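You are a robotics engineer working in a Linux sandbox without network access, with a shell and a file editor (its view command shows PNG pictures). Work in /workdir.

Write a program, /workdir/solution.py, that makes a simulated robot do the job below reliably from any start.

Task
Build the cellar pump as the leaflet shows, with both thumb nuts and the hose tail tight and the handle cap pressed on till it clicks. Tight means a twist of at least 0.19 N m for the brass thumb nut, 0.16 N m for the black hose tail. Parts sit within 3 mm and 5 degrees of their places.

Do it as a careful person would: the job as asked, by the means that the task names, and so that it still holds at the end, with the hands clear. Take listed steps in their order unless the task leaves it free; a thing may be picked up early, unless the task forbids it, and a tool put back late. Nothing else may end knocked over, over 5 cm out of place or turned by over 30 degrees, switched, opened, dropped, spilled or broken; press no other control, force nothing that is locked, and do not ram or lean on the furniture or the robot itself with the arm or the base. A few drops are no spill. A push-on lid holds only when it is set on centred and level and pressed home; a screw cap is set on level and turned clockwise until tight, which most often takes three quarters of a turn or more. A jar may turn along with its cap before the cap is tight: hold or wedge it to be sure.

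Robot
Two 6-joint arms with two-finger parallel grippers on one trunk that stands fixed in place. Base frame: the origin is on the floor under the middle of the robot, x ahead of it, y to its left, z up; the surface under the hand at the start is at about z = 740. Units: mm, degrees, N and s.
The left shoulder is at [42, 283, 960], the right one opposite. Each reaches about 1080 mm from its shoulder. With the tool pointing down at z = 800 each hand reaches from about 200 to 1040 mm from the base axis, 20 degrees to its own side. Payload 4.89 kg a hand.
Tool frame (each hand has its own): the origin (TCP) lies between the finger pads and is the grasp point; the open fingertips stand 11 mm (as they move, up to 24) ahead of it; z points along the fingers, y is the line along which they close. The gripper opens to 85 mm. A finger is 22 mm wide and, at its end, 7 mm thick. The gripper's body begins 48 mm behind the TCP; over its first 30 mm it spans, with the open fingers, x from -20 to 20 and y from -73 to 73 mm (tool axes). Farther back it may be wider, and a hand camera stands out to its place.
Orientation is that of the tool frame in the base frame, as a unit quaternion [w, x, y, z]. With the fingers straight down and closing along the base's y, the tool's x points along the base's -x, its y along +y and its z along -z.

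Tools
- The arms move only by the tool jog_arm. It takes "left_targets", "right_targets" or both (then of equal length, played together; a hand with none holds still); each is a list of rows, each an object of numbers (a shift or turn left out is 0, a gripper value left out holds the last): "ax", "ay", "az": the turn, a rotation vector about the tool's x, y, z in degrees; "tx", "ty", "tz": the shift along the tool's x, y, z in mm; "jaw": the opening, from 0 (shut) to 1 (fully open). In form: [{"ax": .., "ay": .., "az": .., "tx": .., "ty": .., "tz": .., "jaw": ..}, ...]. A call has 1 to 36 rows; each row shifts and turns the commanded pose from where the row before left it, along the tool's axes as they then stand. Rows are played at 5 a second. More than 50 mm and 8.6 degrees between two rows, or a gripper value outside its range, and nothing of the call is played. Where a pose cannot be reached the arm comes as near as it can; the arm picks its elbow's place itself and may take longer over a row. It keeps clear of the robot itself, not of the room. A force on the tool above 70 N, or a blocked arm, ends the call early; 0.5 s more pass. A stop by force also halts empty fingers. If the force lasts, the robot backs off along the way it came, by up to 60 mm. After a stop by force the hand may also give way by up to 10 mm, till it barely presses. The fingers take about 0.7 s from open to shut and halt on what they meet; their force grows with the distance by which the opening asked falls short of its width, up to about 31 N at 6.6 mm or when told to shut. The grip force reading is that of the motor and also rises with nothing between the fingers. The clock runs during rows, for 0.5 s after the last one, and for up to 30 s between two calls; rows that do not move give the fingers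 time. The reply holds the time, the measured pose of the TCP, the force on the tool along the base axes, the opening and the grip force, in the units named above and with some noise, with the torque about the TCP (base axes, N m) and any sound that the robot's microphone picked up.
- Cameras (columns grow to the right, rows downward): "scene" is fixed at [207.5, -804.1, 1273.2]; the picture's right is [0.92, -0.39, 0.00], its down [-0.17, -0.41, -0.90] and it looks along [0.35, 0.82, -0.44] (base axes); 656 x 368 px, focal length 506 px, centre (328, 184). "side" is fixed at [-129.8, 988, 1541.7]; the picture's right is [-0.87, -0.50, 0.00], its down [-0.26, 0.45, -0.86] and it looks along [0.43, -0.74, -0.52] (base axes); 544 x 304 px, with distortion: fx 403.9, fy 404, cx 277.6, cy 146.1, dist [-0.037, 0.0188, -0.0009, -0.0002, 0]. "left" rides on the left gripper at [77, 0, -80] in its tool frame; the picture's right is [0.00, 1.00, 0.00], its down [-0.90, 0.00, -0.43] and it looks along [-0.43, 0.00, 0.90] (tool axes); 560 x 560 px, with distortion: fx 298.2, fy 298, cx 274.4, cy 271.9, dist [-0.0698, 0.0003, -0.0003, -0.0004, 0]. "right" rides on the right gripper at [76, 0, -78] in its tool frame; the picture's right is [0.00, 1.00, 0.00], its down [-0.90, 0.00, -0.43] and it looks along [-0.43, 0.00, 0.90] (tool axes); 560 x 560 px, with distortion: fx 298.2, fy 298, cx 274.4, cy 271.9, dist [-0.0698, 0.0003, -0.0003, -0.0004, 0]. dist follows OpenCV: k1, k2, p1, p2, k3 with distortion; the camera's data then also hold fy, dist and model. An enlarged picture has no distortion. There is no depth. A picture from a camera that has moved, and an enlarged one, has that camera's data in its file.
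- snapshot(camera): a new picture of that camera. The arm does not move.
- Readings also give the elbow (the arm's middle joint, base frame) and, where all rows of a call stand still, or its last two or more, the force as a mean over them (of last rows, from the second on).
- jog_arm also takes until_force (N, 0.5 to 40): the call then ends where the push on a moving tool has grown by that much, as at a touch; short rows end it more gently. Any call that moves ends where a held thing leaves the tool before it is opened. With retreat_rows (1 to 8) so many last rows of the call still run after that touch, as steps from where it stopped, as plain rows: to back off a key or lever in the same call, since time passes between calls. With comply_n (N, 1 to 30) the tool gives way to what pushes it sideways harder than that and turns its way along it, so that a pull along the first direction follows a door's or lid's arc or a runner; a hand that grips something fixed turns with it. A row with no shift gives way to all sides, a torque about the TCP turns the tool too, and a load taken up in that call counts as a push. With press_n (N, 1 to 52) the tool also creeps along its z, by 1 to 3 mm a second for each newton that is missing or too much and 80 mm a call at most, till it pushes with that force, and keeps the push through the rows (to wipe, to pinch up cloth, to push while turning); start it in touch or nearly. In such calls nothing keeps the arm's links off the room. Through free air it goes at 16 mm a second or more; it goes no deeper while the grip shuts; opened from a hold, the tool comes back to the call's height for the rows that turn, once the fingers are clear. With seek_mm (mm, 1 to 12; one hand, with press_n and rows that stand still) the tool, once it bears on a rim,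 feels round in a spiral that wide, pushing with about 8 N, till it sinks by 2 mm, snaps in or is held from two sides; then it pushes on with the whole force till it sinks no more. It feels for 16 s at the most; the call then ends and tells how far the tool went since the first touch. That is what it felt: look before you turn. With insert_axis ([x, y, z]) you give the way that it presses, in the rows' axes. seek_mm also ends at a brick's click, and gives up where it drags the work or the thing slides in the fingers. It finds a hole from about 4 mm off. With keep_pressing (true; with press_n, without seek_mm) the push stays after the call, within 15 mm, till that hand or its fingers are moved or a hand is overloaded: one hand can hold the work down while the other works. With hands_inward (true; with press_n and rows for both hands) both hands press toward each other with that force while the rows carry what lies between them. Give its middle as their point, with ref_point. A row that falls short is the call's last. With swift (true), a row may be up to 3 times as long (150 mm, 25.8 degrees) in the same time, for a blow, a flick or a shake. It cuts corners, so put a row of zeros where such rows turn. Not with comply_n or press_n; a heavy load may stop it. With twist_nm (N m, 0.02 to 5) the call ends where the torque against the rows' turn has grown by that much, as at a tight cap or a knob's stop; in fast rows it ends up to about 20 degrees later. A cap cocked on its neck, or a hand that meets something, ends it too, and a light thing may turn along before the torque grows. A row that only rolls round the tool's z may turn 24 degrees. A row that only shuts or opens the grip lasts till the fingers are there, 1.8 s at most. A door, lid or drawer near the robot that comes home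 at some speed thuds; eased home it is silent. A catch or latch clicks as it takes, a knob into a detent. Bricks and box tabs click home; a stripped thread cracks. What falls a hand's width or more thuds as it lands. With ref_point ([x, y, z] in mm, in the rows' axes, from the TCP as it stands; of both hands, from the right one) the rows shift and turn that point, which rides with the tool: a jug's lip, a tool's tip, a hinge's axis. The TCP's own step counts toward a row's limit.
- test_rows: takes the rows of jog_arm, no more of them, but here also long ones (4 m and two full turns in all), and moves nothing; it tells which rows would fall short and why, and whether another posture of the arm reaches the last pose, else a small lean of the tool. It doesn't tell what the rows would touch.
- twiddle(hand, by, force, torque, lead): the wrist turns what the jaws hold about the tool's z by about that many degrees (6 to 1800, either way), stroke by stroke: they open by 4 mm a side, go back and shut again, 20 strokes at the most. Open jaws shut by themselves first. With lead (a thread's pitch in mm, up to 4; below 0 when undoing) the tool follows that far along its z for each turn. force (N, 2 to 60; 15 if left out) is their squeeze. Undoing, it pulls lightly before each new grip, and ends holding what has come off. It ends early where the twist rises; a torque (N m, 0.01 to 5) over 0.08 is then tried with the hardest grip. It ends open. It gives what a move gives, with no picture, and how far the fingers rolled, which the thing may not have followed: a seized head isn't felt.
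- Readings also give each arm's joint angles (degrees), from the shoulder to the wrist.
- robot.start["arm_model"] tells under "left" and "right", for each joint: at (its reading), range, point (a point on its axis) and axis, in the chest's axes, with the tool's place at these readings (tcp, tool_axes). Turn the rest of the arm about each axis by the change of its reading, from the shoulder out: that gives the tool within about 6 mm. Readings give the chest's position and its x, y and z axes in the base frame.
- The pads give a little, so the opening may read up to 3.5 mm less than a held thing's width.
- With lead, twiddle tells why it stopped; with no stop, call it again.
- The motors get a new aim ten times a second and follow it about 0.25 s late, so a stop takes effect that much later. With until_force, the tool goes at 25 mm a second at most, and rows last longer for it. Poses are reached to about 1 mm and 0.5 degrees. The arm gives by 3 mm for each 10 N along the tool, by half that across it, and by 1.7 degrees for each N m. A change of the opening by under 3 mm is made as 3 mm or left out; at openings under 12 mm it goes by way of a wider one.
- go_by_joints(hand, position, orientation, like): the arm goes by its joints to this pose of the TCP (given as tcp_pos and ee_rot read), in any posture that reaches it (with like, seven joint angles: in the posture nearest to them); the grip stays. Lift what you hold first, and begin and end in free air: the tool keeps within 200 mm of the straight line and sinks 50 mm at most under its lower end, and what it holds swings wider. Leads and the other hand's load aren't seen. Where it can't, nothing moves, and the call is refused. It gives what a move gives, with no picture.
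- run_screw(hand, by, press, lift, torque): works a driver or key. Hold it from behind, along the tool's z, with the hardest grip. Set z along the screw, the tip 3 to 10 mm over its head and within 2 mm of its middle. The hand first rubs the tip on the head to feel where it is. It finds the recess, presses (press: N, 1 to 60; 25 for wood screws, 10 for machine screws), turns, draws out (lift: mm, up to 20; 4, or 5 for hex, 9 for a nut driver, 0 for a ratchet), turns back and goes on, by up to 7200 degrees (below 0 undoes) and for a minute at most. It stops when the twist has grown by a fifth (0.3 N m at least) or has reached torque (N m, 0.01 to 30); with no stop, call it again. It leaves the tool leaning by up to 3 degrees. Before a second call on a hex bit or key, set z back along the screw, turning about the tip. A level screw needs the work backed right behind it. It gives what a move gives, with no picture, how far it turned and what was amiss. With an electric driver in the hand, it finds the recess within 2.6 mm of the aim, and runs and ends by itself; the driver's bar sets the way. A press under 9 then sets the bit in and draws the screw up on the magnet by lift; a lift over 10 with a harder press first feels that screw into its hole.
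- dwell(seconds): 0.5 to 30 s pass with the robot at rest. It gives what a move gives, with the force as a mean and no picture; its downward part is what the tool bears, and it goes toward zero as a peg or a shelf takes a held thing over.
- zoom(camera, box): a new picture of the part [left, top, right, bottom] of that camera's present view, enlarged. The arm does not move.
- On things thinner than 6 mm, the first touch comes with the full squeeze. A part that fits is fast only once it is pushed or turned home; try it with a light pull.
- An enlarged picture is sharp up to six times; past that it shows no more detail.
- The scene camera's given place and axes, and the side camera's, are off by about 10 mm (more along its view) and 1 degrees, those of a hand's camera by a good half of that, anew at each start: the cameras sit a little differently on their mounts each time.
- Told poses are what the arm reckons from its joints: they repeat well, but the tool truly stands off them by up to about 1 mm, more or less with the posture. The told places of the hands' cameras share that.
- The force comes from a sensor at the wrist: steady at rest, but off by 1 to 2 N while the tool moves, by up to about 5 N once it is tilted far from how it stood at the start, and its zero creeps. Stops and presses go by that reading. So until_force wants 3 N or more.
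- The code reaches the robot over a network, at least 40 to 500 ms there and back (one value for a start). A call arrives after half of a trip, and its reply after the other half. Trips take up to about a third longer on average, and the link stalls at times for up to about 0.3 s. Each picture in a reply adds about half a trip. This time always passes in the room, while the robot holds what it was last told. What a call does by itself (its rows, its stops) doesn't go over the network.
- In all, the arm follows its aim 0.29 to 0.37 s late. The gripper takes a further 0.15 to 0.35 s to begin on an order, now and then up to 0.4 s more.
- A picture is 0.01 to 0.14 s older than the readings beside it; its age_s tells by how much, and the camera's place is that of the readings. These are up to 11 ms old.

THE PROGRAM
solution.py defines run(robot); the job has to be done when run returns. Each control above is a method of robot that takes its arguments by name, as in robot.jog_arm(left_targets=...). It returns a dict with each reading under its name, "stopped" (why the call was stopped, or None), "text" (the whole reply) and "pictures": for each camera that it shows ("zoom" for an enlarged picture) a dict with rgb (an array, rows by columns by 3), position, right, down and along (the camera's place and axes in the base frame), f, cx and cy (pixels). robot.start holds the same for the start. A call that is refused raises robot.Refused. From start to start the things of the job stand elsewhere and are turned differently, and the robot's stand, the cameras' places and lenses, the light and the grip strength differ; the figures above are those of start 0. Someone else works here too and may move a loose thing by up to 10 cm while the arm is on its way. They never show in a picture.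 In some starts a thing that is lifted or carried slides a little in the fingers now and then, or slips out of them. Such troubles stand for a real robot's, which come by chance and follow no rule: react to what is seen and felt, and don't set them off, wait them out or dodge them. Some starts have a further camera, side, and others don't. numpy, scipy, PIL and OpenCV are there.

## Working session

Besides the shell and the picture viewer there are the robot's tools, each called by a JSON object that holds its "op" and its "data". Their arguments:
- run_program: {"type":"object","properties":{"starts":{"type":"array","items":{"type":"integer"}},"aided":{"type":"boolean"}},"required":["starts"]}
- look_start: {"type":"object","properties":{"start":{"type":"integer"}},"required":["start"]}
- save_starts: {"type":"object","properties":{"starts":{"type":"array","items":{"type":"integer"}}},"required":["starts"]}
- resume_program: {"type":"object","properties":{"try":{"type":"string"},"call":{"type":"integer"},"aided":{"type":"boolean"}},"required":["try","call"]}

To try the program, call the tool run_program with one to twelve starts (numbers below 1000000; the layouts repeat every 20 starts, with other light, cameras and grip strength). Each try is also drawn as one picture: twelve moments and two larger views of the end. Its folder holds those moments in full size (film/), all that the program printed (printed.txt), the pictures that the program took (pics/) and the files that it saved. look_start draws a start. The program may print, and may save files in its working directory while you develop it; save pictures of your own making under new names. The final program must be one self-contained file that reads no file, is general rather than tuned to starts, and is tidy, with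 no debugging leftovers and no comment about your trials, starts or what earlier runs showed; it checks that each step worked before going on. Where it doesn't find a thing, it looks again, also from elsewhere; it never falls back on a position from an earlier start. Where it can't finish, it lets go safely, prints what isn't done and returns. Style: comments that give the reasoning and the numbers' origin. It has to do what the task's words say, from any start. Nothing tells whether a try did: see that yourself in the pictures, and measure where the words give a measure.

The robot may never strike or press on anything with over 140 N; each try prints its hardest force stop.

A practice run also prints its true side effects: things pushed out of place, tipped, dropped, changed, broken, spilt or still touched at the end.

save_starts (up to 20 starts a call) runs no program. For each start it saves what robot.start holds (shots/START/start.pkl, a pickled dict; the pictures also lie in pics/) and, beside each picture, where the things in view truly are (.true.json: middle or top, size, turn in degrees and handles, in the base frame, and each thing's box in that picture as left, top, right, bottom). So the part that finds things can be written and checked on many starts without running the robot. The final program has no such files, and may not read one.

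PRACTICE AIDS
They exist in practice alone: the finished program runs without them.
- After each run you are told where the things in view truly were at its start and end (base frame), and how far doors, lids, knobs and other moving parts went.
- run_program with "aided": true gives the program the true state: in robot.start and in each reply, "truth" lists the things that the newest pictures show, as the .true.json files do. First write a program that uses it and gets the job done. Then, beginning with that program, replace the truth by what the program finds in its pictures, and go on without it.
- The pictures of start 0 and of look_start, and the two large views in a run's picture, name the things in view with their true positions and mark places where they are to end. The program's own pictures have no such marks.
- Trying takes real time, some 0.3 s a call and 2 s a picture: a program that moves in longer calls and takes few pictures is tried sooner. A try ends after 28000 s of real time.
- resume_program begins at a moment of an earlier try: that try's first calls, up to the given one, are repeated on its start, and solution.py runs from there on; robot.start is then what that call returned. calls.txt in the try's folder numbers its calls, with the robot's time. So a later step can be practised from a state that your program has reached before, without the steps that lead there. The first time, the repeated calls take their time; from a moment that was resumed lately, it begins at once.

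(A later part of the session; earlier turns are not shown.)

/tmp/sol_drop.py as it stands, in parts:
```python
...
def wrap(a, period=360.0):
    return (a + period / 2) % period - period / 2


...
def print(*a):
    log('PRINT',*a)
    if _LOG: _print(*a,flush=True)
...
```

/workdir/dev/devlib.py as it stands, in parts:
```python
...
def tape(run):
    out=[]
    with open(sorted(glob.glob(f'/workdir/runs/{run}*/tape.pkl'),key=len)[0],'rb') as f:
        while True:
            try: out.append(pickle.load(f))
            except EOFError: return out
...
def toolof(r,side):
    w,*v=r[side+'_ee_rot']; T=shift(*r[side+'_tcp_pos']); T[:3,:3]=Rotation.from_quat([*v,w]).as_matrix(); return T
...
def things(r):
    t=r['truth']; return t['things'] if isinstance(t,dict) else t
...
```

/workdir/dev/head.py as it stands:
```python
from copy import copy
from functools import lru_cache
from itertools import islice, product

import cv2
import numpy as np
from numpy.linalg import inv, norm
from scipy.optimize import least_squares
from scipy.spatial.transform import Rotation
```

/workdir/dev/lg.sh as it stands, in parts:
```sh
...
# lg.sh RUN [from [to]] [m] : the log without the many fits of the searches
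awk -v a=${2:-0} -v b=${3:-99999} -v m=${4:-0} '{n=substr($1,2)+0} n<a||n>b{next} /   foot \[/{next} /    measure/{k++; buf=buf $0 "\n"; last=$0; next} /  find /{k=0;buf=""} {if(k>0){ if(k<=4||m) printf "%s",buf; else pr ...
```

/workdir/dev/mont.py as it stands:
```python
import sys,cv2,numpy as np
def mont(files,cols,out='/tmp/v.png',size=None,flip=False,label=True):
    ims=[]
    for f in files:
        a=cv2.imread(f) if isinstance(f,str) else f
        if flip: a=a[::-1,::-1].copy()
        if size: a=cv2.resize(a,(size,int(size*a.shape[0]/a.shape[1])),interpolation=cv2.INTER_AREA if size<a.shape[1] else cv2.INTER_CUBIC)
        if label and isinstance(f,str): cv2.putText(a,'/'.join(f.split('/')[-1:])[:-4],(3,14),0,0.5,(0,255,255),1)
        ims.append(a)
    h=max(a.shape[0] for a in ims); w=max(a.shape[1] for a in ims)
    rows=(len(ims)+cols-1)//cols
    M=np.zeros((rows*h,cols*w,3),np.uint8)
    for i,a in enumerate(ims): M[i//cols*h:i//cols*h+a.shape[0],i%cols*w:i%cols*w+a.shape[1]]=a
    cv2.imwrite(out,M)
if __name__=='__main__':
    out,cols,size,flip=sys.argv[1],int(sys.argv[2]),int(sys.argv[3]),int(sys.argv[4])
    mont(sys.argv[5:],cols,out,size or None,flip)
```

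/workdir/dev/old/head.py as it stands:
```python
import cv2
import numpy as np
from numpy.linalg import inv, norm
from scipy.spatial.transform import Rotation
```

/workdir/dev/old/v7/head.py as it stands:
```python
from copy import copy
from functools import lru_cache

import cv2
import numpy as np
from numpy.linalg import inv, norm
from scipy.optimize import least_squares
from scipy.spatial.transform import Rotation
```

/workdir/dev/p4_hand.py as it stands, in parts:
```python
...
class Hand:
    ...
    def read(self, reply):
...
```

```bash
cd /workdir; for s in 30 32 36; do echo == $s; grep -E "spun|bears|run down|checkpoint|stroke" runs/023_start$s/log.txt | sed 's/np.float64//g; s/  */ /g' | cut -c1-130; done | head -230
```

```text
== 30
#57 145s #### checkpoint 0 cpu 41.59 real 214
#69 179s #### checkpoint 1 cpu 44.45 real 260
#84 211s #### checkpoint 2 cpu 47.7 real 307
#96 242s #### checkpoint 3 cpu 50.16 real 347
#113 280s #### checkpoint 4 cpu 52.71 real 405
#130 318s #### checkpoint 5 cpu 57.93 real 464
#150 366s spun [609.8 71.6 848.9] [ 0.5 0.7 -0.1] -0.01 26.0
#151 374s spun [609.8 71.8 848.6] [0. 0.9 0.3] 0.02 26.0
#152 382s spun [609.6 71.7 847.3] [ 0.3 1.3 -0.1] 0.02 25.6
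#153 391s spun [609.7 71.8 846.8] [-0.3 0.8 0.5] -0.01 25.6
#154 391s run down 12 sunk 2.07 left 2.86
#155 400s spun [609.7 71.7 845.5] [ 0. -0.7 -0.1] 0.0 26.0
#156 408s spun [609.7 71.7 845.3] [-1.7 -1.5 1. ] 0.02 25.2
#157 417s spun [609.7 72. 844.9] [-0.5 0.8 2.9] 0.0 26.0
#158 425s spun [609.7 71.8 844.1] [-0.5 0.5 0.6] -0.04 25.2
#159 425s run down 12 sunk 2.2 left 0.66
#160 435s spun [609.4 71.7 843.6] [-1.9 -1.8 0.3] 0.0 26.0
#161 435s run down 3 sunk 0.92 left -0.27
#163 440s #### checkpoint 6 cpu 63.22 real 801
#181 484s spun [610.3 -60.4 849.2] [0.3 0.5 0. ] -0.02 26.0
#182 493s spun [610.4 -60.5 847.6] [-2.3 2.5 1.2] 0.01 25.2
#183 501s spun [610.6 -60.3 847.7] [ 0.2 -0.6 0.1] 0.0 26.0
#184 510s spun [610.6 -60.5 847.5] [-0.3 0.4 -0.1] -0.01 25.6
#185 510s run down 12 sunk 3.26 left 2.8
#186 520s spun [610.5 -60.4 846.4] [0. 0.1 0.3] -0.01 25.6
#187 528s spun [610.2 -60.7 845.9] [-0.1 -0.1 0.1] 0.0 25.6
#188 536s spun [610.3 -60.6 845. ] [-0.4 0.6 0.5] -0.01 25.2
#189 544s spun [610.2 -60.6 844.4] [-0.1 0.2 0.3] -0.03 26.0
#190 544s run down 12 sunk 2.55 left 0.25
#191 549s spun [610.2 -60.9 843.3] [-2.3 -1.2 0.4] 0.02 25.2
#192 549s run down 1 sunk -0.01 left 0.26
#193 559s spun [610.5 -60.6 843.2] [-0.2 0.1 0.6] -0.03 26.0
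#194 567s spun [610.4 -60.8 843.3] [-2.9 1.3 1.4] 0.0 25.6
#195 575s spun [610.5 -60.5 843.7] [0.1 0.2 0.1] 0.0 25.6
#196 584s spun [610.6 -60.5 843.1] [-0.8 0.6 1.6] 0.01 25.6
#198 588s bears 4.5 0.21 [0. 0.4 0.3]
#199 590s bears 9.0 0.15 [-0.3 0.3 1.1]
#200 591s bears 13.5 0.08 [-0.2 0.5 1.2]
#201 594s bears 18.0 0.01 [0.9 0.7 0.2]
#202 595s bears 22.5 -0.02 [0.7 0.4 0.3]
#203 597s bears 27.0 0.14 [0. 0.2 0.2]
#204 598s bears 31.5 0.22 [ 0.4 -1. -0.2]
#205 600s bears 36.0 0.2 [-0.7 0.7 0.3]
#206 601s bears 40.5 0.15 [0. 0.3 0.8]
#207 604s bears 45.0 0.09 [-0.2 -0.7 2.5]
#208 612s spun [610.5 -60. 843.4] [0.9 0.5 1.1] 0.12 26.0
#210 617s bears 4.5 0.23 [-0.9 -0.3 0.6]
#211 618s bears 9.0 0.19 [-0.5 0.1 0.5]
#212 620s bears 13.5 0.23 [-0.4 0.2 0.6]
#213 621s bears 18.0 0.14 [0.3 0.3 0.4]
#214 624s bears 22.5 0.02 [0.2 0.2 1. ]
#215 625s bears 27.0 -0.06 [ 0.2 0.5 -0.6]
#216 627s bears 31.5 0.1 [-0.7 -0.1 0.5]
#217 628s bears 36.0 0.22 [0.1 0.3 0.4]
#218 630s bears 40.5 0.22 [ 0.6 -0.4 0.4]
#219 631s bears 45.0 0.17 [-0.1 0. 1. ]
#220 639s spun [610.3 -60.5 844.3] [0.3 0.3 0.8] 0.17 26.0
#222 645s bears 4.5 0.08 [-0.3 0.7 5.4]
#223 646s bears 9.0 0.21 [-0.2 0.1 3.3]
#224 648s bears 13.5 0.19 [ 2.4 -1.4 2.2]
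#225 650s bears 18.0 0.2 [ 0.6 -0.2 4.1]
#226 651s bears 22.5 0.11 [ 0.4 -0.1 1. ]
#227 653s bears 27.0 0.08 [0.4 0.3 0.5]
#228 654s bears 31.5 0.02 [-2.9 0.6 0.4]
#229 656s bears 36.0 0.04 [0. 0.2 0.6]
#230 657s bears 40.5 0.17 [-0.4 0.5 3. ]
#231 659s bears 45.0 0.2 [ 0.6 -0.3 0.3]
#232 667s spun [610.3 -60.3 843.2] [ 0.1 -0.3 0.7] 0.24 25.6
#234 671s #### checkpoint 7 cpu 69.08 real 1578
#241 693s spun [610. 71.5 844. ] [-0.2 0.6 0.9] 0.08 25.6
#243 697s bears 4.5 0.18 [-0.9 0.2 1.1]
#244 699s bears 9.0 0.17 [ 0.4 -0.4 0.9]
#245 700s bears 13.5 0.14 [0.9 0.7 1.1]
#246 702s bears 18.0 0.08 [ 1.1 -0.1 0.3]
#247 704s bears 22.5 -0.03 [0.7 0.2 0.3]
#248 705s bears 27.0 0.13 [0.7 0.1 0.4]
#249 707s bears 31.5 0.24 [0.8 0. 0.6]
#250 708s bears 36.0 0.21 [0.1 0.6 0.3]
#251 710s bears 40.5 0.2 [0.7 0.7 0.3]
#252 711s bears 45.0 0.14 [ 1.1 -0.1 0.3]
#253 720s spun [610.3 71.8 843.6] [0.1 0. 1.8] 0.14 26.0
#255 724s bears 4.5 0.2 [-1.1 0.8 1.7]
#256 726s bears 9.0 0.21 [-0.6 0.6 0.9]
#257 727s bears 13.5 0.2 [-0.1 0.1 1.6]
#258 729s bears 18.0 0.15 [1.2 0.6 0.5]
#259 730s bears 22.5 0.11 [ 0.1 0.2 -0.1]
#260 732s bears 27.0 0.04 [ 0.9 -0.6 0.6]
#261 734s bears 31.5 0.08 [0.6 0.4 0.9]
#262 735s bears 36.0 0.19 [ 0.5 -0.2 1. ]
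#263 737s bears 40.5 0.25 [-0.5 0.4 0.2]
#264 738s bears 45.0 0.23 [ 0.1 -0.2 0.7]
#265 746s spun [610.6 71.9 843.8] [0.9 0.5 0.7] 0.23 26.0
#267 750s #### checkpoint 6 cpu 70.39 real 1820
#308 852s #### checkpoint 9 cpu 87.13 real 1957
#339 937s spun [541.8 6.2 847.2] [-0.5 -0.6 0.9] 0.01 40.0
#340 946s spun [541.6 6.8 846.2] [ 0.5 -0.6 0.6] 0.02 39.2
#341 954s spun [541.7 6.6 844.7] [ 0.1 -0.3 0.6] 0.01 39.6
#342 958s spun [541.6 6.7 844.4] [ 0.8 -0.9 1.2] 0.03 39.6
#343 958s run down 10 sunk 5.07 left 1.79
#345 966s stroke 0.16 done 76.9 now 0.02 [-0.5 2.4 0. ] 39.6 False
#347 974s stroke 0.16 done 76.9 now -0.0 [ 2.7 -2. 2.3] 39.6 False
#349 981s stroke 0.16 done 76.9 now 0.02 [0.2 0. 0.7] 38.8 False
#351 988s stroke 0.16 done 76.28 now -0.2 [0.2 0.2 1. ] 40.0 True
#353 992s bears 3.5 0.22 [0.5 0.1 0.9]
#354 994s bears 7.0 0.22 [0.3 0.5 1.8]
#355 995s bears 10.5 0.27 [0.6 0.4 0.7]
#357 999s #### checkpoint 10 cpu 99.0 real 2290
#374 1034s #### checkpoint 11 cpu 101.7 real 2355
== 32
#59 130s #### checkpoint 0 cpu 40.17 real 212
#71 160s #### checkpoint 1 cpu 43.74 real 262
#89 191s #### checkpoint 2 cpu 46.97 real 312
#103 221s #### checkpoint 3 cpu 49.51 real 358
#176 371s #### checkpoint 4 cpu 58.86 real 578
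#193 406s #### checkpoint 5 cpu 65.35 real 640
#212 447s spun [710.7 22.1 849.1] [ 4. -1.1 -0.4] 0.01 25.5
#213 455s spun [710.4 21.1 848.3] [-0.3 -0.8 -0.5] -0.0 26.0
#214 463s spun [710.4 21.2 847.3] [ 0.5 -0.5 0. ] -0.04 25.2
#215 471s spun [710.5 21.5 846.7] [ 0.1 -0.2 0.1] -0.02 25.5
#216 471s run down 12 sunk 2.26 left 2.78
#217 481s spun [710.6 21.8 845.2] [ 0.2 -1. -0.3] -0.03 25.2
#218 489s spun [710.1 21.4 844.7] [ 0. -1.1 -0.2] -0.04 26.0
#219 497s spun [710.2 21.2 844.5] [ 0. -1.2 0.6] -0.03 25.2
#220 506s spun [710.2 21. 843.7] [-3.7 -2.5 -0.3] -0.02 26.0
#221 506s run down 12 sunk 2.35 left 0.44
#222 512s spun [710.2 21.1 843.4] [-0.5 -0.6 0.2] -0.04 26.0
#223 512s run down 2 sunk 0.41 left 0.03
#225 516s #### checkpoint 6 cpu 70.49 real 938
#245 559s spun [ 709.3 -110.4 849.5] [3.1 1.6 1.8] 0.02 26.0
#246 567s spun [ 709.1 -110.7 848.4] [ 0.5 -0.6 0.2] 0.01 25.5
#247 575s spun [ 708.7 -111. 848. ] [ 0.2 -0.4 0. ] 0.01 25.2
#248 584s spun [ 708.8 -111. 847.5] [ 0.5 -0.4 0.6] 0.02 26.0
#249 584s run down 12 sunk 1.88 left 2.96
#250 593s spun [ 709. -110.8 846.1] [ 0.6 -0.6 0.3] 0.01 25.2
#251 601s spun [ 709.1 -110.8 845.6] [ 0.6 -0.3 -0.1] 0.0 26.0
#252 609s spun [ 708.9 -110.7 844.6] [ 0.5 -0.9 0.1] 0.03 25.5
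#253 618s spun [ 708.8 -110.9 844.1] [ 0.4 0.1 -0.3] 0.02 26.0
#254 618s run down 12 sunk 2.65 left 0.31
#255 622s spun [ 708.8 -110.8 844. ] [ 0.3 -0.4 -0.4] -0.01 25.2
#256 622s run down 1 sunk 0.12 left 0.18
#257 630s spun [ 708.7 -110.9 843.6] [ 0.4 -0.2 -0.8] -0.01 25.2
#258 638s spun [ 708.5 -111.2 843.5] [-2.1 -3. 0.1] 0.08 26.0
#260 643s bears 4.5 0.14 [-2.7 -2.8 0.9]
#261 645s bears 9.0 0.1 [ 0.6 -0.4 -2.9]
#262 646s bears 13.5 0.16 [ 0.1 0.1 -3. ]
#263 648s bears 18.0 0.11 [-1.1 -0.7 -2.9]
#264 649s bears 22.5 0.12 [-0.6 -0.4 -3.3]
#265 650s bears 27.0 0.13 [-0.7 -0.3 -3.2]
#266 652s bears 31.5 0.15 [-0.1 -0.4 -0.1]
#267 653s bears 36.0 0.16 [-2.3 -2.2 -0.4]
#268 654s bears 40.5 0.15 [ 1.8 -3. -0.4]
#269 655s bears 45.0 0.2 [ 1. -1.3 0. ]
#270 664s spun [ 708.5 -110.6 844.2] [1.4 0.9 0.2] 0.29 26.0
#272 669s #### checkpoint 7 cpu 76.4 real 1351
#279 684s spun [710.8 21.8 844. ] [3.1 1.5 0.3] 0.11 25.2
#280 684s run down 1 sunk -0.36 left 0.63
#281 693s spun [710. 21.1 842.3] [ 2.6 -1.6 -0.1] 0.31 25.2
#283 697s #### checkpoint 6 cpu 78.09 real 1404
#299 727s #### checkpoint 9 cpu 82.82 real 1445
#333 798s spun [641.6 -43.8 848.3] [-0.6 -0.7 2.7] 0.03 38.8
#334 806s spun [641.4 -43.6 846.3] [ 0. -0.7 -0.2] 0.03 40.0
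#335 815s spun [641.7 -43.7 844.2] [-0.3 -0.5 0.4] 0.06 38.8
#336 815s run down 9 sunk 4.24 left 2.09
#337 819s spun [641.7 -43.8 844. ] [-0.5 -0.9 0.2] 0.03 40.0
#338 819s run down 1 sunk 0.38 left 1.71
#340 826s stroke 0.16 done 76.82 now 0.05 [-0.3 0.2 0.1] 38.8 False
#342 833s stroke 0.16 done 76.82 now 0.02 [-0.5 -1.4 -2.2] 40.0 False
#344 840s stroke 0.16 done 77.03 now 0.05 [ 0.8 -2.4 5.5] 38.8 False
#346 848s stroke 0.16 done 76.92 now 0.04 [ 0.3 -0.4 0. ] 40.0 False
#348 853s stroke 0.16 done 17.65 now -0.15 [-0.2 -0.2 0.6] 38.8 True
#350 857s bears 3.5 0.2 [-0.8 -0.6 0.5]
#351 858s bears 7.0 0.24 [-0.8 -0.8 0. ]
#353 862s #### checkpoint 10 cpu 93.51 real 1789
#368 892s #### checkpoint 11 cpu 96.56 real 1852
== 36
#59 144s #### checkpoint 0 cpu 42.8 real 218
#83 222s #### checkpoint 1 cpu 70.36 real 329
#99 255s #### checkpoint 2 cpu 73.61 real 373
#111 286s #### checkpoint 3 cpu 76.26 real 411
#125 320s #### checkpoint 4 cpu 78.73 real 458
#142 357s #### checkpoint 5 cpu 82.84 real 518
#162 404s spun [709.5 21.5 849.6] [-1. -1.4 1.8] 0.04 25.2
#163 413s spun [709.8 21.6 848.5] [-0.2 -1.1 -0.4] 0.03 26.0
#164 421s spun [710.1 22.4 848. ] [-0.2 -1.3 -0.6] 0.03 26.0
#165 430s spun [709.6 22.2 847.6] [ 2.3 -3.3 -0.3] 0.05 25.2
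#166 430s run down 12 sunk 2.56 left 2.6
#167 439s spun [709.2 21.4 846.3] [-0.6 -1.2 -0.2] 0.03 25.5
#168 448s spun [709.2 21.5 845.8] [-0.4 -1.4 0. ] 0.05 25.5
#169 456s spun [709.4 21.4 845. ] [-0.3 -1.1 -0.8] 0.04 26.0
#170 464s spun [709.4 21.5 844.6] [-0.1 -1.2 -0.2] 0.03 25.2
#171 464s run down 12 sunk 2.4 left 0.2
#173 469s #### checkpoint 6 cpu 88.09 real 809
#192 514s spun [ 709.1 -111.4 850.4] [-1.3 1. 0.6] 0.03 26.0
#193 522s spun [ 709.6 -111.2 850. ] [-2.9 2.7 2.3] 0.01 25.5
#194 530s spun [ 709.3 -111.2 849.1] [ 1.8 2.8 -0.1] 0.03 25.2
#195 539s spun [ 709.5 -111. 848.2] [-0.7 0.4 0.7] 0.03 25.2
#196 539s run down 12 sunk 2.36 left 2.66
#197 548s spun [ 709.4 -111.2 846.8] [1.2 3.9 0.5] 0.03 25.2
#198 556s spun [ 709.5 -111.1 846.4] [-0.6 0.6 0.7] 0.03 25.2
#199 564s spun [ 709.2 -111.2 845.3] [-1. 0.5 0.6] 0.0 26.0
#200 573s spun [ 709.2 -111.1 844.6] [-1. 0.4 0.6] 0.0 25.5
#201 573s run down 12 sunk 2.74 left -0.08
#202 582s spun [ 709.2 -111.1 844.4] [-0.7 0.8 0.4] 0.01 25.2
#203 591s spun [ 709. -110.9 844.2] [3.5 1.9 0.2] 0.05 26.0
#204 600s spun [ 709.2 -111. 843.9] [-0.4 0.8 0.7] 0.18 26.0
#206 604s bears 4.5 0.15 [-1.2 0.9 0.3]
#207 607s bears 9.0 0.14 [-1.7 0.8 0.4]
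#208 608s bears 13.5 0.2 [ 2.1 3.5 -1.7]
#209 610s bears 18.0 0.18 [-0.5 1.1 0.2]
#210 612s bears 22.5 0.17 [-0.7 1.1 0.6]
#211 613s bears 27.0 0.12 [-0.5 1.1 0.3]
#212 614s bears 31.5 0.03 [-0.9 0.8 0.2]
#213 616s bears 36.0 0.15 [0.2 0.7 0.4]
#214 619s bears 40.5 0.15 [-0.4 1.1 0.6]
#215 620s bears 45.0 0.2 [-0.8 0.8 2.4]
#216 628s spun [ 709.2 -110.6 844.1] [-0.3 0.5 1.4] 0.38 25.5
#218 633s #### checkpoint 7 cpu 93.36 real 1269
#225 654s spun [710.2 21.4 845.6] [-1. 0.5 0.8] 0.14 25.5
#227 659s bears 4.5 0.2 [-0.2 0.4 0.9]
#228 660s bears 9.0 0.17 [0.6 0.9 0.4]
#229 662s bears 13.5 0.18 [-0.5 0.8 1.2]
#230 663s bears 18.0 0.12 [-1. 0.7 0.6]
#231 665s bears 22.5 0.07 [-0.6 0. -0.1]
#232 666s bears 27.0 0.0 [-0.7 1. 0.3]
#233 668s bears 31.5 0.14 [-0.5 1.2 0.7]
#234 670s bears 36.0 0.21 [1.8 2.2 0.2]
#235 671s bears 40.5 0.18 [2.3 1. 1. ]
#236 673s bears 45.0 0.15 [1.8 1.4 1.4]
#237 681s spun [709.7 20.7 846. ] [-0.7 0.6 0.8] 0.34 25.5
```

```bash
cd /workdir; grep -E "spun|bears|run down|checkpoint|stroke|PRINT" runs/023_start39/log.txt | sed 's/np.float64//g; s/  */ /g' | cut -c1-110 | head -150
```

```text
#59 130s #### checkpoint 0 cpu 42.82 real 204
#70 159s #### checkpoint 1 cpu 45.55 real 246
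#87 189s #### checkpoint 2 cpu 48.75 real 294
#101 219s #### checkpoint 3 cpu 51.19 real 333
#163 343s #### checkpoint 4 cpu 58.79 real 518
#178 372s #### checkpoint 5 cpu 62.13 real 568
#197 411s spun [709. 71.5 849.5] [-0.3 0.7 0.1] -0.02 25.2
#198 418s spun [708.8 71.4 849. ] [0.1 0.3 0.4] -0.03 25.2
#199 427s spun [708.7 71.5 848.5] [-0.3 0.8 0.2] -0.02 26.0
#200 435s spun [708.7 71.5 848. ] [0.6 0.4 0.3] -0.02 25.2
#201 435s run down 12 sunk 3.43 left 2.49
#202 444s spun [708.8 71.9 846.4] [0.1 0.8 0.7] -0.01 26.0
#203 452s spun [708.8 71.5 845.9] [-3. -0.5 0.9] 0.0 25.2
#204 460s spun [709. 72. 845.4] [0.7 0.5 0.3] -0.01 26.0
#205 465s spun [709.1 72.2 845.2] [1.1 0.2 2.5] 0.01 26.0
#206 465s run down 11 sunk 2.24 left 0.24
#207 469s spun [709. 72.1 844.8] [0.4 0.8 0.1] -0.02 25.2
#208 469s run down 1 sunk 0.13 left 0.11
#210 474s #### checkpoint 6 cpu 67.25 real 854
#229 519s spun [709.9 -60.7 849.5] [ 0. -0.5 -0.1] 0.02 25.6
#230 527s spun [710. -60.8 848.7] [ 0.5 -0.3 0.1] -0.02 25.2
#231 535s spun [709.9 -60.9 848. ] [-0.1 -0.2 0. ] -0.0 26.0
#232 543s spun [710. -60.9 847.5] [ 0.1 -0.3 0. ] 0.02 25.2
#233 543s run down 12 sunk 2.88 left 2.99
#234 551s spun [710.1 -60.8 846.8] [ 0.6 -0.8 -0.3] -0.01 25.6
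#235 559s spun [709.9 -61. 846. ] [-0.3 -0.1 0. ] -0.02 25.6
#236 568s spun [710.1 -60.7 845.6] [ 0.3 -0.8 -0.3] 0.01 26.0
#237 576s spun [709.9 -60.8 844.8] [ 0.2 -0.5 -0.3] -0.0 25.2
#238 576s run down 12 sunk 2.58 left 0.41
#239 580s spun [709.8 -60.9 844.7] [-0.4 0.2 2.5] 0.02 26.0
#240 580s run down 1 sunk 0.12 left 0.29
#241 584s spun [709.9 -60.9 844.3] [ 0.1 -0.3 -0.2] 0.02 25.2
#242 584s run down 1 sunk 0.39 left -0.11
#243 592s spun [709.6 -60.8 843.2] [ 0.2 -0.4 -0.6] 0.02 26.0
#244 600s spun [709.9 -60.5 843.6] [ 0.8 -0.8 0. ] 0.14 25.6
#246 604s bears 4.5 0.03 [ 0.2 -0.3 2.4]
#247 606s bears 9.0 0.11 [ 0.3 -0.5 -0.3]
#248 607s bears 13.5 0.1 [-0.1 -0.3 -0.8]
#249 608s bears 18.0 0.13 [ 0.3 -0.2 -0.3]
#250 610s bears 22.5 0.11 [ 0.4 0. -0.3]
#251 611s bears 27.0 0.12 [ 0.3 -1.9 0. ]
#252 612s bears 31.5 0.09 [-0.1 0.2 -0.2]
#253 613s bears 36.0 0.03 [ 0. 0. -0.3]
#254 615s bears 40.5 0.01 [-2.8 -1. -0.2]
#255 616s bears 45.0 0.13 [ 0.2 -0.2 -0.9]
#256 625s spun [709.7 -61. 843.1] [ 0.3 -0.2 -0.6] 0.17 25.2
#258 629s bears 4.5 0.09 [-0.1 -0.6 -0.7]
#259 630s bears 9.0 0.04 [ 0.4 0.2 -0.7]
#260 632s bears 13.5 0.08 [-0.3 -0.2 -0.8]
#261 633s bears 18.0 0.14 [-0.4 -0.6 -0.7]
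#262 634s bears 22.5 0.12 [ 1. -2.6 -0.7]
#263 636s bears 27.0 0.11 [-0.2 0.1 -0.3]
#264 638s bears 31.5 0.12 [-1.1 0.5 -0.8]
#265 639s bears 36.0 0.08 [ 0. -0.8 -1.2]
#266 640s bears 40.5 0.05 [-0.3 -0.3 -0.6]
#267 642s bears 45.0 0.01 [ 1.1 -3.2 -0.4]
#268 650s spun [709.4 -60.9 844.9] [-3.2 -0.6 1.6] 0.02 25.2
#270 655s bears 4.5 0.1 [-0.4 -0.8 -0.5]
#271 656s bears 9.0 0.08 [-0.1 -0.4 -1. ]
#272 657s bears 13.5 0.02 [ 0. 0.2 -0.7]
#273 659s bears 18.0 0.12 [ 0.2 -0.3 -0.6]
#274 660s bears 22.5 0.17 [-0.2 0.5 -0.4]
#275 661s bears 27.0 0.13 [-0.4 -0.2 -0.6]
#276 662s bears 31.5 0.13 [ 0.1 -0.9 -0.2]
#277 664s bears 36.0 0.1 [-0.5 0. -0.1]
#278 665s bears 40.5 0.06 [ 0. -0.3 -0.2]
#279 666s bears 45.0 0.05 [-0.8 -0.4 -0.4]
#280 674s spun [709.7 -60.6 844.1] [ 0.8 -1. -0.6] -0.01 25.6
#282 678s bears 4.5 0.12 [ 0.3 -0.6 -0.6]
#283 679s bears 9.0 0.11 [ 0.1 -0.8 -0.4]
#284 680s bears 13.5 0.04 [-0.1 -0.6 1.7]
#285 682s bears 18.0 -0.03 [ 0.4 -0.3 -0.4]
#286 683s bears 22.5 0.12 [-0.2 -0.8 1.6]
#287 684s bears 27.0 0.16 [ 0.3 -0.6 2. ]
#288 686s bears 31.5 0.15 [ 0.4 0.1 -0.6]
#289 687s bears 36.0 0.12 [ 0.2 -1.1 -0.2]
#290 688s bears 40.5 0.13 [ 0.3 -0.9 -0.6]
#291 690s bears 45.0 0.06 [-0.1 -0.4 -0.7]
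#292 698s spun [709.3 -61.2 843.4] [-0.2 -0.6 -0.5] 0.02 25.6
#294 702s bears 4.5 0.13 [ 0. -0.5 -0.6]
#295 703s bears 9.0 0.1 [ 0. -0.9 -0.3]
#296 704s bears 13.5 0.05 [ 0.2 -0.5 -1. ]
#297 706s bears 18.0 0.02 [-0.3 -0.9 -0.3]
#298 707s bears 22.5 0.04 [-0.3 -0.5 -0.8]
#299 708s bears 27.0 0.15 [-0.3 -0.3 -0.5]
#300 710s bears 31.5 0.13 [-0.1 -1. -0.8]
#301 711s bears 36.0 0.11 [ 0.2 -0.8 -0.9]
#302 712s bears 40.5 0.1 [ 0.1 -0.3 -0.9]
#303 714s bears 45.0 0.06 [ 0.2 -0.2 -0.5]
#304 722s spun [709.2 -61.1 843.4] [-0.5 -0.1 -1. ] 0.07 26.0
#306 726s bears 4.5 0.16 [ 0.1 -0.9 -1.1]
#307 727s bears 9.0 0.13 [ 0.4 -0.4 -0.6]
#308 728s bears 13.5 0.11 [-0.4 0.4 -0.7]
#309 730s bears 18.0 0.07 [-0.1 -0.4 -0.8]
#310 731s bears 22.5 0.01 [ 0.3 0. -0.7]
#311 732s bears 27.0 0.14 [ 0. -0.3 -0.9]
#312 734s bears 31.5 0.16 [ 0. -0.1 -0.9]
#313 735s bears 36.0 0.14 [-0.8 0.1 -0.9]
#314 736s bears 40.5 0.12 [ 0. -0.1 -0.9]
#315 737s bears 45.0 0.11 [ 0. -0.4 -1.1]
#316 745s spun [708.8 -61.1 843.8] [-0.5 -0.2 -1.1] 0.05 26.0
#318 750s bears 4.5 0.16 [ 0.4 -0.3 1.7]
#319 751s bears 9.0 0.14 [-0.6 -0.4 1.6]
#320 752s bears 13.5 0.13 [0.1 0. 1.5]
#321 754s bears 18.0 0.1 [ 0.3 0.1 -1.2]
#322 755s bears 22.5 0.02 [-0.2 -0.5 1.1]
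#323 756s bears 27.0 0.01 [-0.2 -0.2 1.8]
#324 758s bears 31.5 0.16 [-0.2 0.2 -0.5]
#325 759s bears 36.0 0.15 [ 0.3 0.1 -0.8]
#326 760s bears 40.5 0.15 [-0.8 -0.4 -0.4]
#327 761s bears 45.0 0.13 [-0.6 0.2 -0.5]
#328 770s spun [709.1 -61.1 843. ] [-0.2 0.3 -0.5] 0.1 26.0
#330 774s bears 4.5 0.19 [ 0.3 0.1 -0.8]
#331 776s bears 9.0 0.14 [-0.2 0.2 -1.2]
#332 777s bears 13.5 0.15 [-0.5 0.2 -1.3]
#333 779s bears 18.0 0.12 [ 0. 0. -1.]
#334 780s bears 22.5 0.09 [-0.5 -0.1 -1.5]
#335 781s bears 27.0 0.04 [-0.5 0.2 -1. ]
#336 783s bears 31.5 0.08 [-0.8 -0.3 1.1]
#337 785s bears 36.0 0.19 [ 2.4 -0.2 2.3]
#338 786s bears 40.5 0.18 [ 0.2 -0.1 2.3]
#339 787s bears 45.0 0.17 [-0.1 -0.1 1.8]
#340 795s spun [709.1 -61.3 842.8] [-0.3 0.3 -0.8] 0.12 26.0
#342 800s bears 4.5 0.17 [-0.2 0.2 -0.6]
#343 802s bears 9.0 0.15 [ 0.3 0.1 -1.1]
#344 803s bears 13.5 0.16 [ 0. 0. -2.7]
#345 804s bears 18.0 0.15 [ 0.4 -0.6 -0.9]
#346 806s bears 22.5 0.08 [-0.5 0.6 -1. ]
#347 807s bears 27.0 0.05 [-0.4 -0.2 -0.9]
#348 809s bears 31.5 -0.04 [ 1.9 -0.1 -0.9]
#349 811s bears 36.0 0.18 [ 0. -0.4 1.6]
#350 812s bears 40.5 0.17 [ 0.4 -1.1 1.3]
#351 813s bears 45.0 0.16 [0.2 0.2 1.7]
#352 821s spun [709. -60.9 843.2] [ 0.2 0.2 -0.6] 0.15 26.0
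#354 825s bears 4.5 0.1 [ 0.1 0.6 -0.6]
#355 827s bears 9.0 0.19 [ 0.2 -0.1 -0.6]
#356 828s bears 13.5 0.17 [ 0.3 -0.7 -0.6]
#357 829s bears 18.0 0.16 [-0.5 0.2 -0.9]
#358 831s bears 22.5 0.11 [ 0. -0.2 -1.3]
#359 832s bears 27.0 0.07 [ 0. 0.3 -0.8]
#360 833s bears 31.5 0.05 [-3.4 -1. -0.9]
#361 834s bears 36.0 0.1 [-0.3 0.8 -0.8]
#362 836s bears 40.5 0.19 [-0.2 0. -0.9]
#363 837s bears 45.0 0.17 [-0.3 0.2 -0.4]
#364 845s spun [709.1 -60.8 843.4] [ 0.2 0. -0.7] 0.14 25.6
#366 849s bears 4.5 -0.0 [ 0.3 0.2 -0.6]
#367 851s bears 9.0 0.15 [-0.5 0.3 -0.9]
#368 852s bears 13.5 0.18 [ 0.1 0.3 -0.7]
#369 854s bears 18.0 0.15 [-0.1 0.2 -0.8]
#370 856s bears 22.5 0.11 [-1.3 0.5 -0.9]
```

```bash
cd /workdir; cat > dev/t_nut.py <<'EOF'
exec(open('/workdir/dev/devlib.py').read())
t=tape(sys.argv[1]); a,b=int(sys.argv[2]),int(sys.argv[3]); prev=None; line=''
for n in range(a,min(b,len(t))):
    name,kw,r=t[n]
    if 'truth' not in r or name=='zoom': continue
    th=things(r); side='left' if 'left_targets' in kw or kw.get('hand')=='left' else 'right'
    tool=toolof(r,side); nuts=[x for x in th if 'nut' in x['name']]
    if not nuts: continue
    x=min(nuts,key=lambda x:norm(np.array(x['centre'])-tool[:3,3])); f=[x['yaw'] for x in th if x['name'] in('pump motor',)]
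    y=x['yaw']-f[0]; d=0 if prev is None else wrap(prev-y); prev=y
    rows=len(kw.get(side+'_targets',[])); tq=r[side+'_ft_torque'][2]
    if rows==3: line+=f' {100*tq:.0f}'+(f'({d:.0f})' if d else '')
    else:
        if line: print('     ',line); line=''
        if rows not in(7,8): print(n,'rows',rows,kw.get('twist_nm',''),'tq',tq,'gap',r[side+'_finger_gap'],'F',r[side+'_gripper_force'],'moved',d,x['centre'],f)
EOF
python3 dev/t_nut.py 023_start39 236 860 | cut -c1-150
```

```text
236 rows 25  tq 0.01 gap 26.0 F 20.4 moved 0 [710.0, -61.0, 824.0] [90.0]
237 rows 25  tq 0.0 gap 25.2 F 20.5 moved -134.0 [710.0, -61.0, 824.0] [90.0]
239 rows 9  tq 0.02 gap 26.0 F 20.9 moved 77.0 [710.0, -61.0, 824.0] [90.0]
241 rows 9  tq 0.02 gap 25.2 F 20.5 moved 77.0 [710.0, -61.0, 823.0] [90.0]
243 rows 25  tq 0.02 gap 26.0 F 20.9 moved -134.0 [710.0, -61.0, 823.0] [91.0]
244 rows 25  tq 0.14 gap 25.6 F 20.7 moved 98.0 [710.0, -61.0, 823.0] [91.0]
       3 11(1) 10(1) 13(1) 11 12(1) 9 3 1 13
256 rows 25  tq 0.17 gap 25.2 F 21.2 moved 2.0 [710.0, -61.0, 823.0] [91.0]
       9 4(-1) 8 14(1) 12 11(1) 12 8 5 1
268 rows 25  tq 0.02 gap 25.2 F 21.1 moved 1.0 [710.0, -61.0, 823.0] [90.0]
       10 8 2 12 17(1) 13 13(1) 10 6 5
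280 rows 25  tq -0.01 gap 25.6 F 20.7 moved 1.0 [710.0, -61.0, 823.0] [90.0]
       12 11 4 -3 12 16(1) 15 12(1) 13 6
292 rows 25  tq 0.02 gap 25.6 F 20.7 moved 1.0 [710.0, -61.0, 823.0] [90.0]
       13 10 5 2 4 15(1) 13 11 10 6(1)
304 rows 25  tq 0.07 gap 26.0 F 20.5 moved 0.0 [710.0, -61.0, 823.0] [90.0]
       16(1) 13 11 7 1 14 16(1) 14 12 11
316 rows 25  tq 0.05 gap 26.0 F 20.4 moved 1.0 [710.0, -61.0, 823.0] [90.0]
       16 14(1) 13 10 2 1 16 15 15(1) 13
328 rows 25  tq 0.1 gap 26.0 F 20.9 moved 0.0 [710.0, -61.0, 823.0] [90.0]
       19(1) 14 15 12 9 4 8 19(1) 18 17
340 rows 25  tq 0.12 gap 26.0 F 20.6 moved 1.0 [710.0, -61.0, 823.0] [90.0]
       17 15 16 15 8 5 -4 18(1) 17 16
352 rows 25  tq 0.15 gap 26.0 F 21.2 moved 0.0 [709.0, -61.0, 823.0] [90.0]
       10 19(1) 17 16 11 7 5 10 19(1) 17
364 rows 25  tq 0.14 gap 25.6 F 21.2 moved 0.0 [709.0, -61.0, 823.0] [90.0]
       0 15 18 15 11(1) 8 1 6 15 18
376 rows 25  tq 0.2 gap 25.6 F 20.7 moved 1.0 [709.0, -61.0, 823.0] [90.0]
       -1 15 19(1) 14 12 10 2 -5 19 18
388 rows 25  tq 0.21 gap 25.6 F 20.8 moved 1.0 [709.0, -61.0, 823.0] [90.0]
       3 8 16 17 16 10 3 3 12 18(1)
       -2
403 rows 10  tq 0.0 gap 36.9 F 0.0 moved 0.0 [709.0, -61.0, 823.0] [90.0]
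404 rows 1  tq 0.01 gap 36.9 F 0.0 moved 0.0 [709.0, -61.0, 823.0] [90.0]
405 rows 1  tq 0.02 gap 36.9 F 0.1 moved 0.0 [709.0, -61.0, 823.0] [90.0]
406 rows 1  tq 0.0 gap 36.9 F 0.0 moved 0.0 [709.0, -61.0, 823.0] [90.0]
407 rows 25  tq 0.23 gap 25.6 F 20.5 moved 0.0 [709.0, -61.0, 823.0] [90.0]
       2 -2 17 15(1) 17 13 4 3 11 19
419 rows 25  tq 0.19 gap 25.6 F 20.7 moved 0.0 [709.0, -61.0, 823.0] [90.0]
       6 -2 17 18(1) 15(-1) 11 7 3 0 15
431 rows 25  tq 0.22 gap 25.2 F 20.6 moved 0.0 [709.0, -61.0, 823.0] [89.0]
       6 -2 16 20 18(1) 14 8 6 -3 17
443 rows 25  tq 0.17 gap 25.2 F 20.6 moved 0.0 [709.0, -61.0, 823.0] [89.0]
       8 1 10 20 18 13 11 7 -5 18
455 rows 25  tq 0.19 gap 25.2 F 21.1 moved 1.0 [709.0, -61.0, 823.0] [89.0]
       9 2 4 18 17 15 7 5 -1 12
467 rows 25  tq 0.17 gap 25.2 F 20.8 moved 0.0 [709.0, -61.0, 823.0] [89.0]
       7 2 6 17 16(1) 16 9 6 -1 12
479 rows 25  tq 0.13 gap 25.2 F 21.1 moved 0.0 [709.0, -61.0, 823.0] [89.0]
       10 4 2 18(1) 16 16 10 8 1 8
491 rows 25  tq 0.11 gap 25.2 F 21.5 moved 0.0 [709.0, -61.0, 822.0] [89.0]
       7 6 -1 18 19 16 10 5 3 6
503 rows 25  tq 0.11 gap 25.2 F 21.0 moved 0.0 [709.0, -61.0, 823.0] [89.0]
       7 5 -2 17 21(1) 16 12 7 1 5
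515 rows 25  tq 0.09 gap 25.2 F 20.8 moved 0.0 [708.0, -61.0, 823.0] [89.0]
       11 3 -6 17 19 16 11 8 -1 1
527 rows 25  tq 0.07 gap 25.2 F 21.1 moved 0.0 [708.0, -61.0, 823.0] [89.0]
       9 5 -4 16 22 15 12 11 3 -3
539 rows 25  tq 0.1 gap 25.2 F 21.0 moved 1.0 [708.0, -61.0, 822.0] [89.0]
       11 7 -2 13 19 14 12 6 2 -4
551 rows 25  tq 0.03 gap 25.2 F 20.5 moved 0.0 [708.0, -61.0, 822.0] [89.0]
       10 5 -4 12 20 15 11 8 4 -6
563 rows 25  tq 0.0 gap 25.2 F 19.8 moved 0.0 [708.0, -61.0, 822.0] [89.0]
       12 4 -2 9 20(1) 16 14 3 4 -2
       -3
578 rows 10  tq 0.01 gap 36.9 F 0.0 moved 0.0 [708.0, -61.0, 822.0] [89.0]
579 rows 1  tq 0.0 gap 36.9 F 0.0 moved 0.0 [708.0, -61.0, 822.0] [89.0]
580 rows 1  tq 0.0 gap 36.9 F 0.0 moved 0.0 [708.0, -61.0, 822.0] [89.0]
581 rows 1  tq 0.0 gap 36.9 F 0.0 moved 0.0 [708.0, -61.0, 822.0] [89.0]
582 rows 25  tq 0.0 gap 25.2 F 21.1 moved 0.0 [708.0, -61.0, 822.0] [89.0]
583 rows 25  tq -0.04 gap 25.2 F 20.1 moved 0.0 [708.0, -61.0, 822.0] [89.0]
584 rows 25  tq 0.03 gap 25.2 F 20.9 moved 0.0 [708.0, -61.0, 822.0] [89.0]
585 rows 25  tq 0.04 gap 25.2 F 20.9 moved 0.0 [708.0, -61.0, 822.0] [89.0]
       10 6 4 7 20 16 14 10 5 -2
597 rows 25  tq -0.05 gap 25.2 F 20.8 moved 0.0 [708.0, -61.0, 822.0] [89.0]
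       12 9 0 5 20 16(1) 14 9 3 0
609 rows 25  tq -0.04 gap 25.2 F 20.5 moved 0.0 [708.0, -61.0, 822.0] [88.0]
       13 6 1 8 19 18 15 10 7 3
621 rows 25  tq -0.05 gap 25.6 F 20.6 moved 0.0 [708.0, -61.0, 822.0] [88.0]
       12 5 2 4 19 18 14 10 6 1
633 rows 25  tq -0.01 gap 25.6 F 20.4 moved 0.0 [708.0, -61.0, 822.0] [88.0]
       15 5 1 -3 16 17(1) 16 12 8 -1
645 rows 25  tq -0.03 gap 25.6 F 20.5 moved 0.0 [708.0, -61.0, 822.0] [88.0]
       11 6 1 -3 16 17 11 7 4 1
657 rows 25  tq -0.07 gap 25.6 F 20.6 moved 0.0 [708.0, -61.0, 822.0] [88.0]
       10 5 3 -5 13 19 18 7 6 2
669 rows 25  tq -0.05 gap 25.6 F 20.6 moved 1.0 [708.0, -61.0, 822.0] [88.0]
       12 6 1(-1) -3 15 19(1) 11 9 5 4
681 rows 25  tq 0.01 gap 25.6 F 21.0 moved 0.0 [708.0, -61.0, 822.0] [88.0]
       13 7 0 -5 14 19 15 10 8 0
693 rows 25  tq -0.04 gap 25.6 F 20.8 moved 0.0 [708.0, -61.0, 822.0] [88.0]
       12 9 6 -1 14 19 13 12 5 3
705 rows 25  tq -0.02 gap 25.6 F 20.7 moved 1.0 [708.0, -61.0, 822.0] [88.0]
       16 8 7 -3 13 18 18 13 6 3
       -3
720 rows 10  tq -0.02 gap 36.9 F 0.0 moved 0.0 [708.0, -61.0, 822.0] [88.0]
721 rows 1  tq -0.01 gap 36.9 F 0.0 moved 0.0 [708.0, -61.0, 822.0] [88.0]
722 rows 1  tq -0.02 gap 36.9 F 0.0 moved 0.0 [708.0, -61.0, 822.0] [88.0]
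723 rows 1  tq -0.01 gap 36.9 F 0.0 moved 0.0 [708.0, -61.0, 822.0] [88.0]
724 rows 25  tq 0.05 gap 25.6 F 20.6 moved 0.0 [708.0, -61.0, 823.0] [88.0]
       16 7 7 3 7 19 18 9 10 3
736 rows 25  tq 0.01 gap 25.6 F 20.3 moved 0.0 [708.0, -61.0, 822.0] [88.0]
737 rows 25  tq -0.04 gap 25.6 F 20.6 moved 0.0 [708.0, -61.0, 822.0] [88.0]
738 rows 25  tq 0.03 gap 25.6 F 20.7 moved 0.0 [708.0, -61.0, 822.0] [88.0]
       16 10 4 2 5 19 15(1) 13 6 -3
750 rows 25  tq 0.01 gap 25.6 F 20.4 moved 0.0 [708.0, -61.0, 822.0] [88.0]
       15 14 4 0 6 17 15 14 9 6
762 rows 25  tq -0.02 gap 25.6 F 20.9 moved 0.0 [708.0, -61.0, 822.0] [88.0]
       17 4 7 -1 4 16 20 16 9 4
774 rows 25  tq 0.01 gap 25.6 F 21.0 moved 1.0 [708.0, -61.0, 822.0] [88.0]
       14(1) 11 4 4 2 17 20 15 9 7
786 rows 25  tq 0.03 gap 25.6 F 20.8 moved 0.0 [708.0, -61.0, 822.0] [88.0]
       14 11 4 1 -1 16 17 10 8 5
798 rows 25  tq 0.06 gap 25.6 F 20.9 moved 0.0 [708.0, -61.0, 822.0] [88.0]
       16 12 7 5 -5 16 17 15 11 6
810 rows 25  tq 0.03 gap 25.6 F 20.6 moved 0.0 [708.0, -61.0, 822.0] [88.0]
       13(1) 12 5 1 -5 17 18 12 10 3
822 rows 25  tq 0.04 gap 26.0 F 20.8 moved 0.0 [708.0, -61.0, 822.0] [88.0]
       17 10 6 -2 -6 16 20 16 9 7
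834 rows 25  tq 0.03 gap 26.0 F 20.6 moved 0.0 [708.0, -61.0, 822.0] [88.0]
       19 14 6 5 -6 13 21
843 rows 9  tq -0.02 gap 33.5 F 0.1 moved 0.0 [708.0, -61.0, 822.0] [88.0]
845 rows 20  tq -0.03 gap 36.9 F 0.1 moved 22.0 [713.0, 71.0, 824.0] [88.0]
847 rows 9  tq -0.01 gap 36.9 F 0.1 moved 0.0 [713.0, 71.0, 824.0] [88.0]
848 rows 1  tq -0.02 gap 36.9 F 0.0 moved 0.0 [713.0, 71.0, 824.0] [88.0]
849 rows 1  tq -0.02 gap 36.9 F 0.0 moved 0.0 [713.0, 71.0, 824.0] [88.0]
850 rows 1  tq -0.01 gap 36.9 F 0.1 moved 0.0 [713.0, 71.0, 824.0] [88.0]
851 rows 17  tq 0.07 gap 25.2 F 21.0 moved 25.0 [713.0, 71.0, 824.0] [88.0]
853 rows 25  tq 0.09 gap 25.2 F 21.2 moved 4.0 [713.0, 71.0, 824.0] [88.0]
```

```bash
cd /workdir; python3 - <<'EOF'
exec(open('/workdir/dev/devlib.py').read())
t=tape('023_start39')
print(t[244][2]['text'][:1500])
for x in things(t[244][2]): print(x)
EOF
```

```text
t: 600.1
left_tcp_pos: [709.9, -60.5, 843.6]
left_ee_rot: [0.0, -0.437, 0.9, -0.001]
left_ft_force: [0.8, -0.8, 0.0]
left_ft_torque: [0.09, 0.08, 0.14]
left_finger_gap: 25.6
left_gripper_force: 20.7
left_joint angles: [26.9, 51.1, 0.0, 60.0, 111.2, 90.0, 78.7]
left_elbow: [352.2, 263.9, 1226.9]
right_tcp_pos: [499.8, -496.9, 1034.0]
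right_ee_rot: [-0.002, -0.001, 1.0, 0.0]
right_ft_force: [0.2, 1.5, 0.6]
right_ft_torque: [-0.2, 0.05, 0.0]
right_finger_gap: 33.5
right_gripper_force: 0.0
right_joint angles: [-27.3, -6.8, 0.0, 112.5, 105.5, 90.1, -27.4]
right_elbow: [18.0, -391.3, 1381.9]
left joints allow a turn about the tool's z of: [250.0, -90.0]
chest position: [0.1, 0.1, 959.8]
chest axes: [[1.0, 0.0, 0.0], [0.0, 1.0, 0.0], [0.0, 0.0, 1.0]]
{'name': 'slotted strainer ring', 'centre': [710.0, 5.0, 772.0], 'size': [58.0, 58.0, 20.0], 'yaw': -28.0, 'tilt': 0, 'foot_top_z': [762.0, 782.0]}
{'name': 'yellow pump casing', 'centre': [686.0, 5.0, 804.0], 'size': [156.0, 119.0, 44.0], 'yaw': -90.0, 'tilt': 0, 'foot_top_z': [782.0, 826.0]}
{'name': 'white ceramic shaft', 'centre': [710.0, 5.0, 799.0], 'size': [6.0, 6.0, 66.0], 'yaw': -102.0, 'tilt': 0, 'foot_top_z': [766.0, 832.0]}
{'name': 'red impeller', 'centre': [711.0, 5.0, 807.0], 'size': [47.0, 45.0, 43.0], 'yaw': 140.0, 'tilt': 0, 'foot_top_z': [786.0, 829.0]}
{'name': 'blue sealing ring', 'centre': [710.0, 5.0, 805.0], 'size': [59.0, 59.0, 8.0], 'yaw': 179.0, 'tilt': 0, 'foot_top_z': [801.0, 809.0]}
{'name': 'pump motor', 'centre': [710.0, 5.0, 853.0], 'size': [156.0, 68.0, 88.0], 'yaw': 91.0, 'tilt': 1, 'foot_top_z': [808.0, 898.0]}
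{'name': 'green valve poppet', 'centre': [546.0, -195.0, 754.0], 'size': [21.0, 21.0, 29.0], 'yaw': 65.0, 'tilt': 0, 'foot_top_z': [740.0, 769.0]}
{'name': 'brass thumb nut', 'centre': [710.0, -61.0, 823.0], 'size': [26.0, 26.0, 16.0], 'yaw': 163.0, 'tilt': 0, 'foot_top_z': [815.0, 831.0]}
{'name': 'brass thumb nut', 'centre': [710.0, 71.0, 824.0], 'size': [26.0, 26.0, 16.0], 'yaw': 94.0, 'tilt': 0, 'foot_top_z': [816.0, 832.0]}
{'name': 'black hose tail', 'centre': [573.0, -304.0, 761.0], 'size': [40.0, 40.0, 59.0], 'yaw': 62.0, 'tilt': 87, 'foot_top_z': [735.0, 787.0]}
{'name': 'yellow handle cap', 'centre': [828.0, -118.0, 774.0], 'size': [58.0, 58.0, 44.0], 'yaw': -173.0, 'tilt': 0, 'foot_top_z': [752.0, 796.0]}
{'name': 'pump foot', 'centre': [710.0, 5.0, 791.0], 'size': [164.0, 100.0, 78.0], 'yaw': -90.0, 'tilt': 0, 'foot_top_z': [752.0, 830.0]}
{'name': 'pump work board', 'centre': [750.0, 5.0, 759.0], 'size': [700.0, 320.0, 38.0], 'yaw': -90.0, 'tilt': 0, 'foot_top_z': [740.0, 778.0]}
{'name': 'pump leaflet', 'centre': [1025.0, -15.0, 873.0], 'size': [420.0, 193.0, 265.0], 'yaw': -89.0, 'tilt': 0, 'foot_top_z': [740.0, 1005.0]}
```

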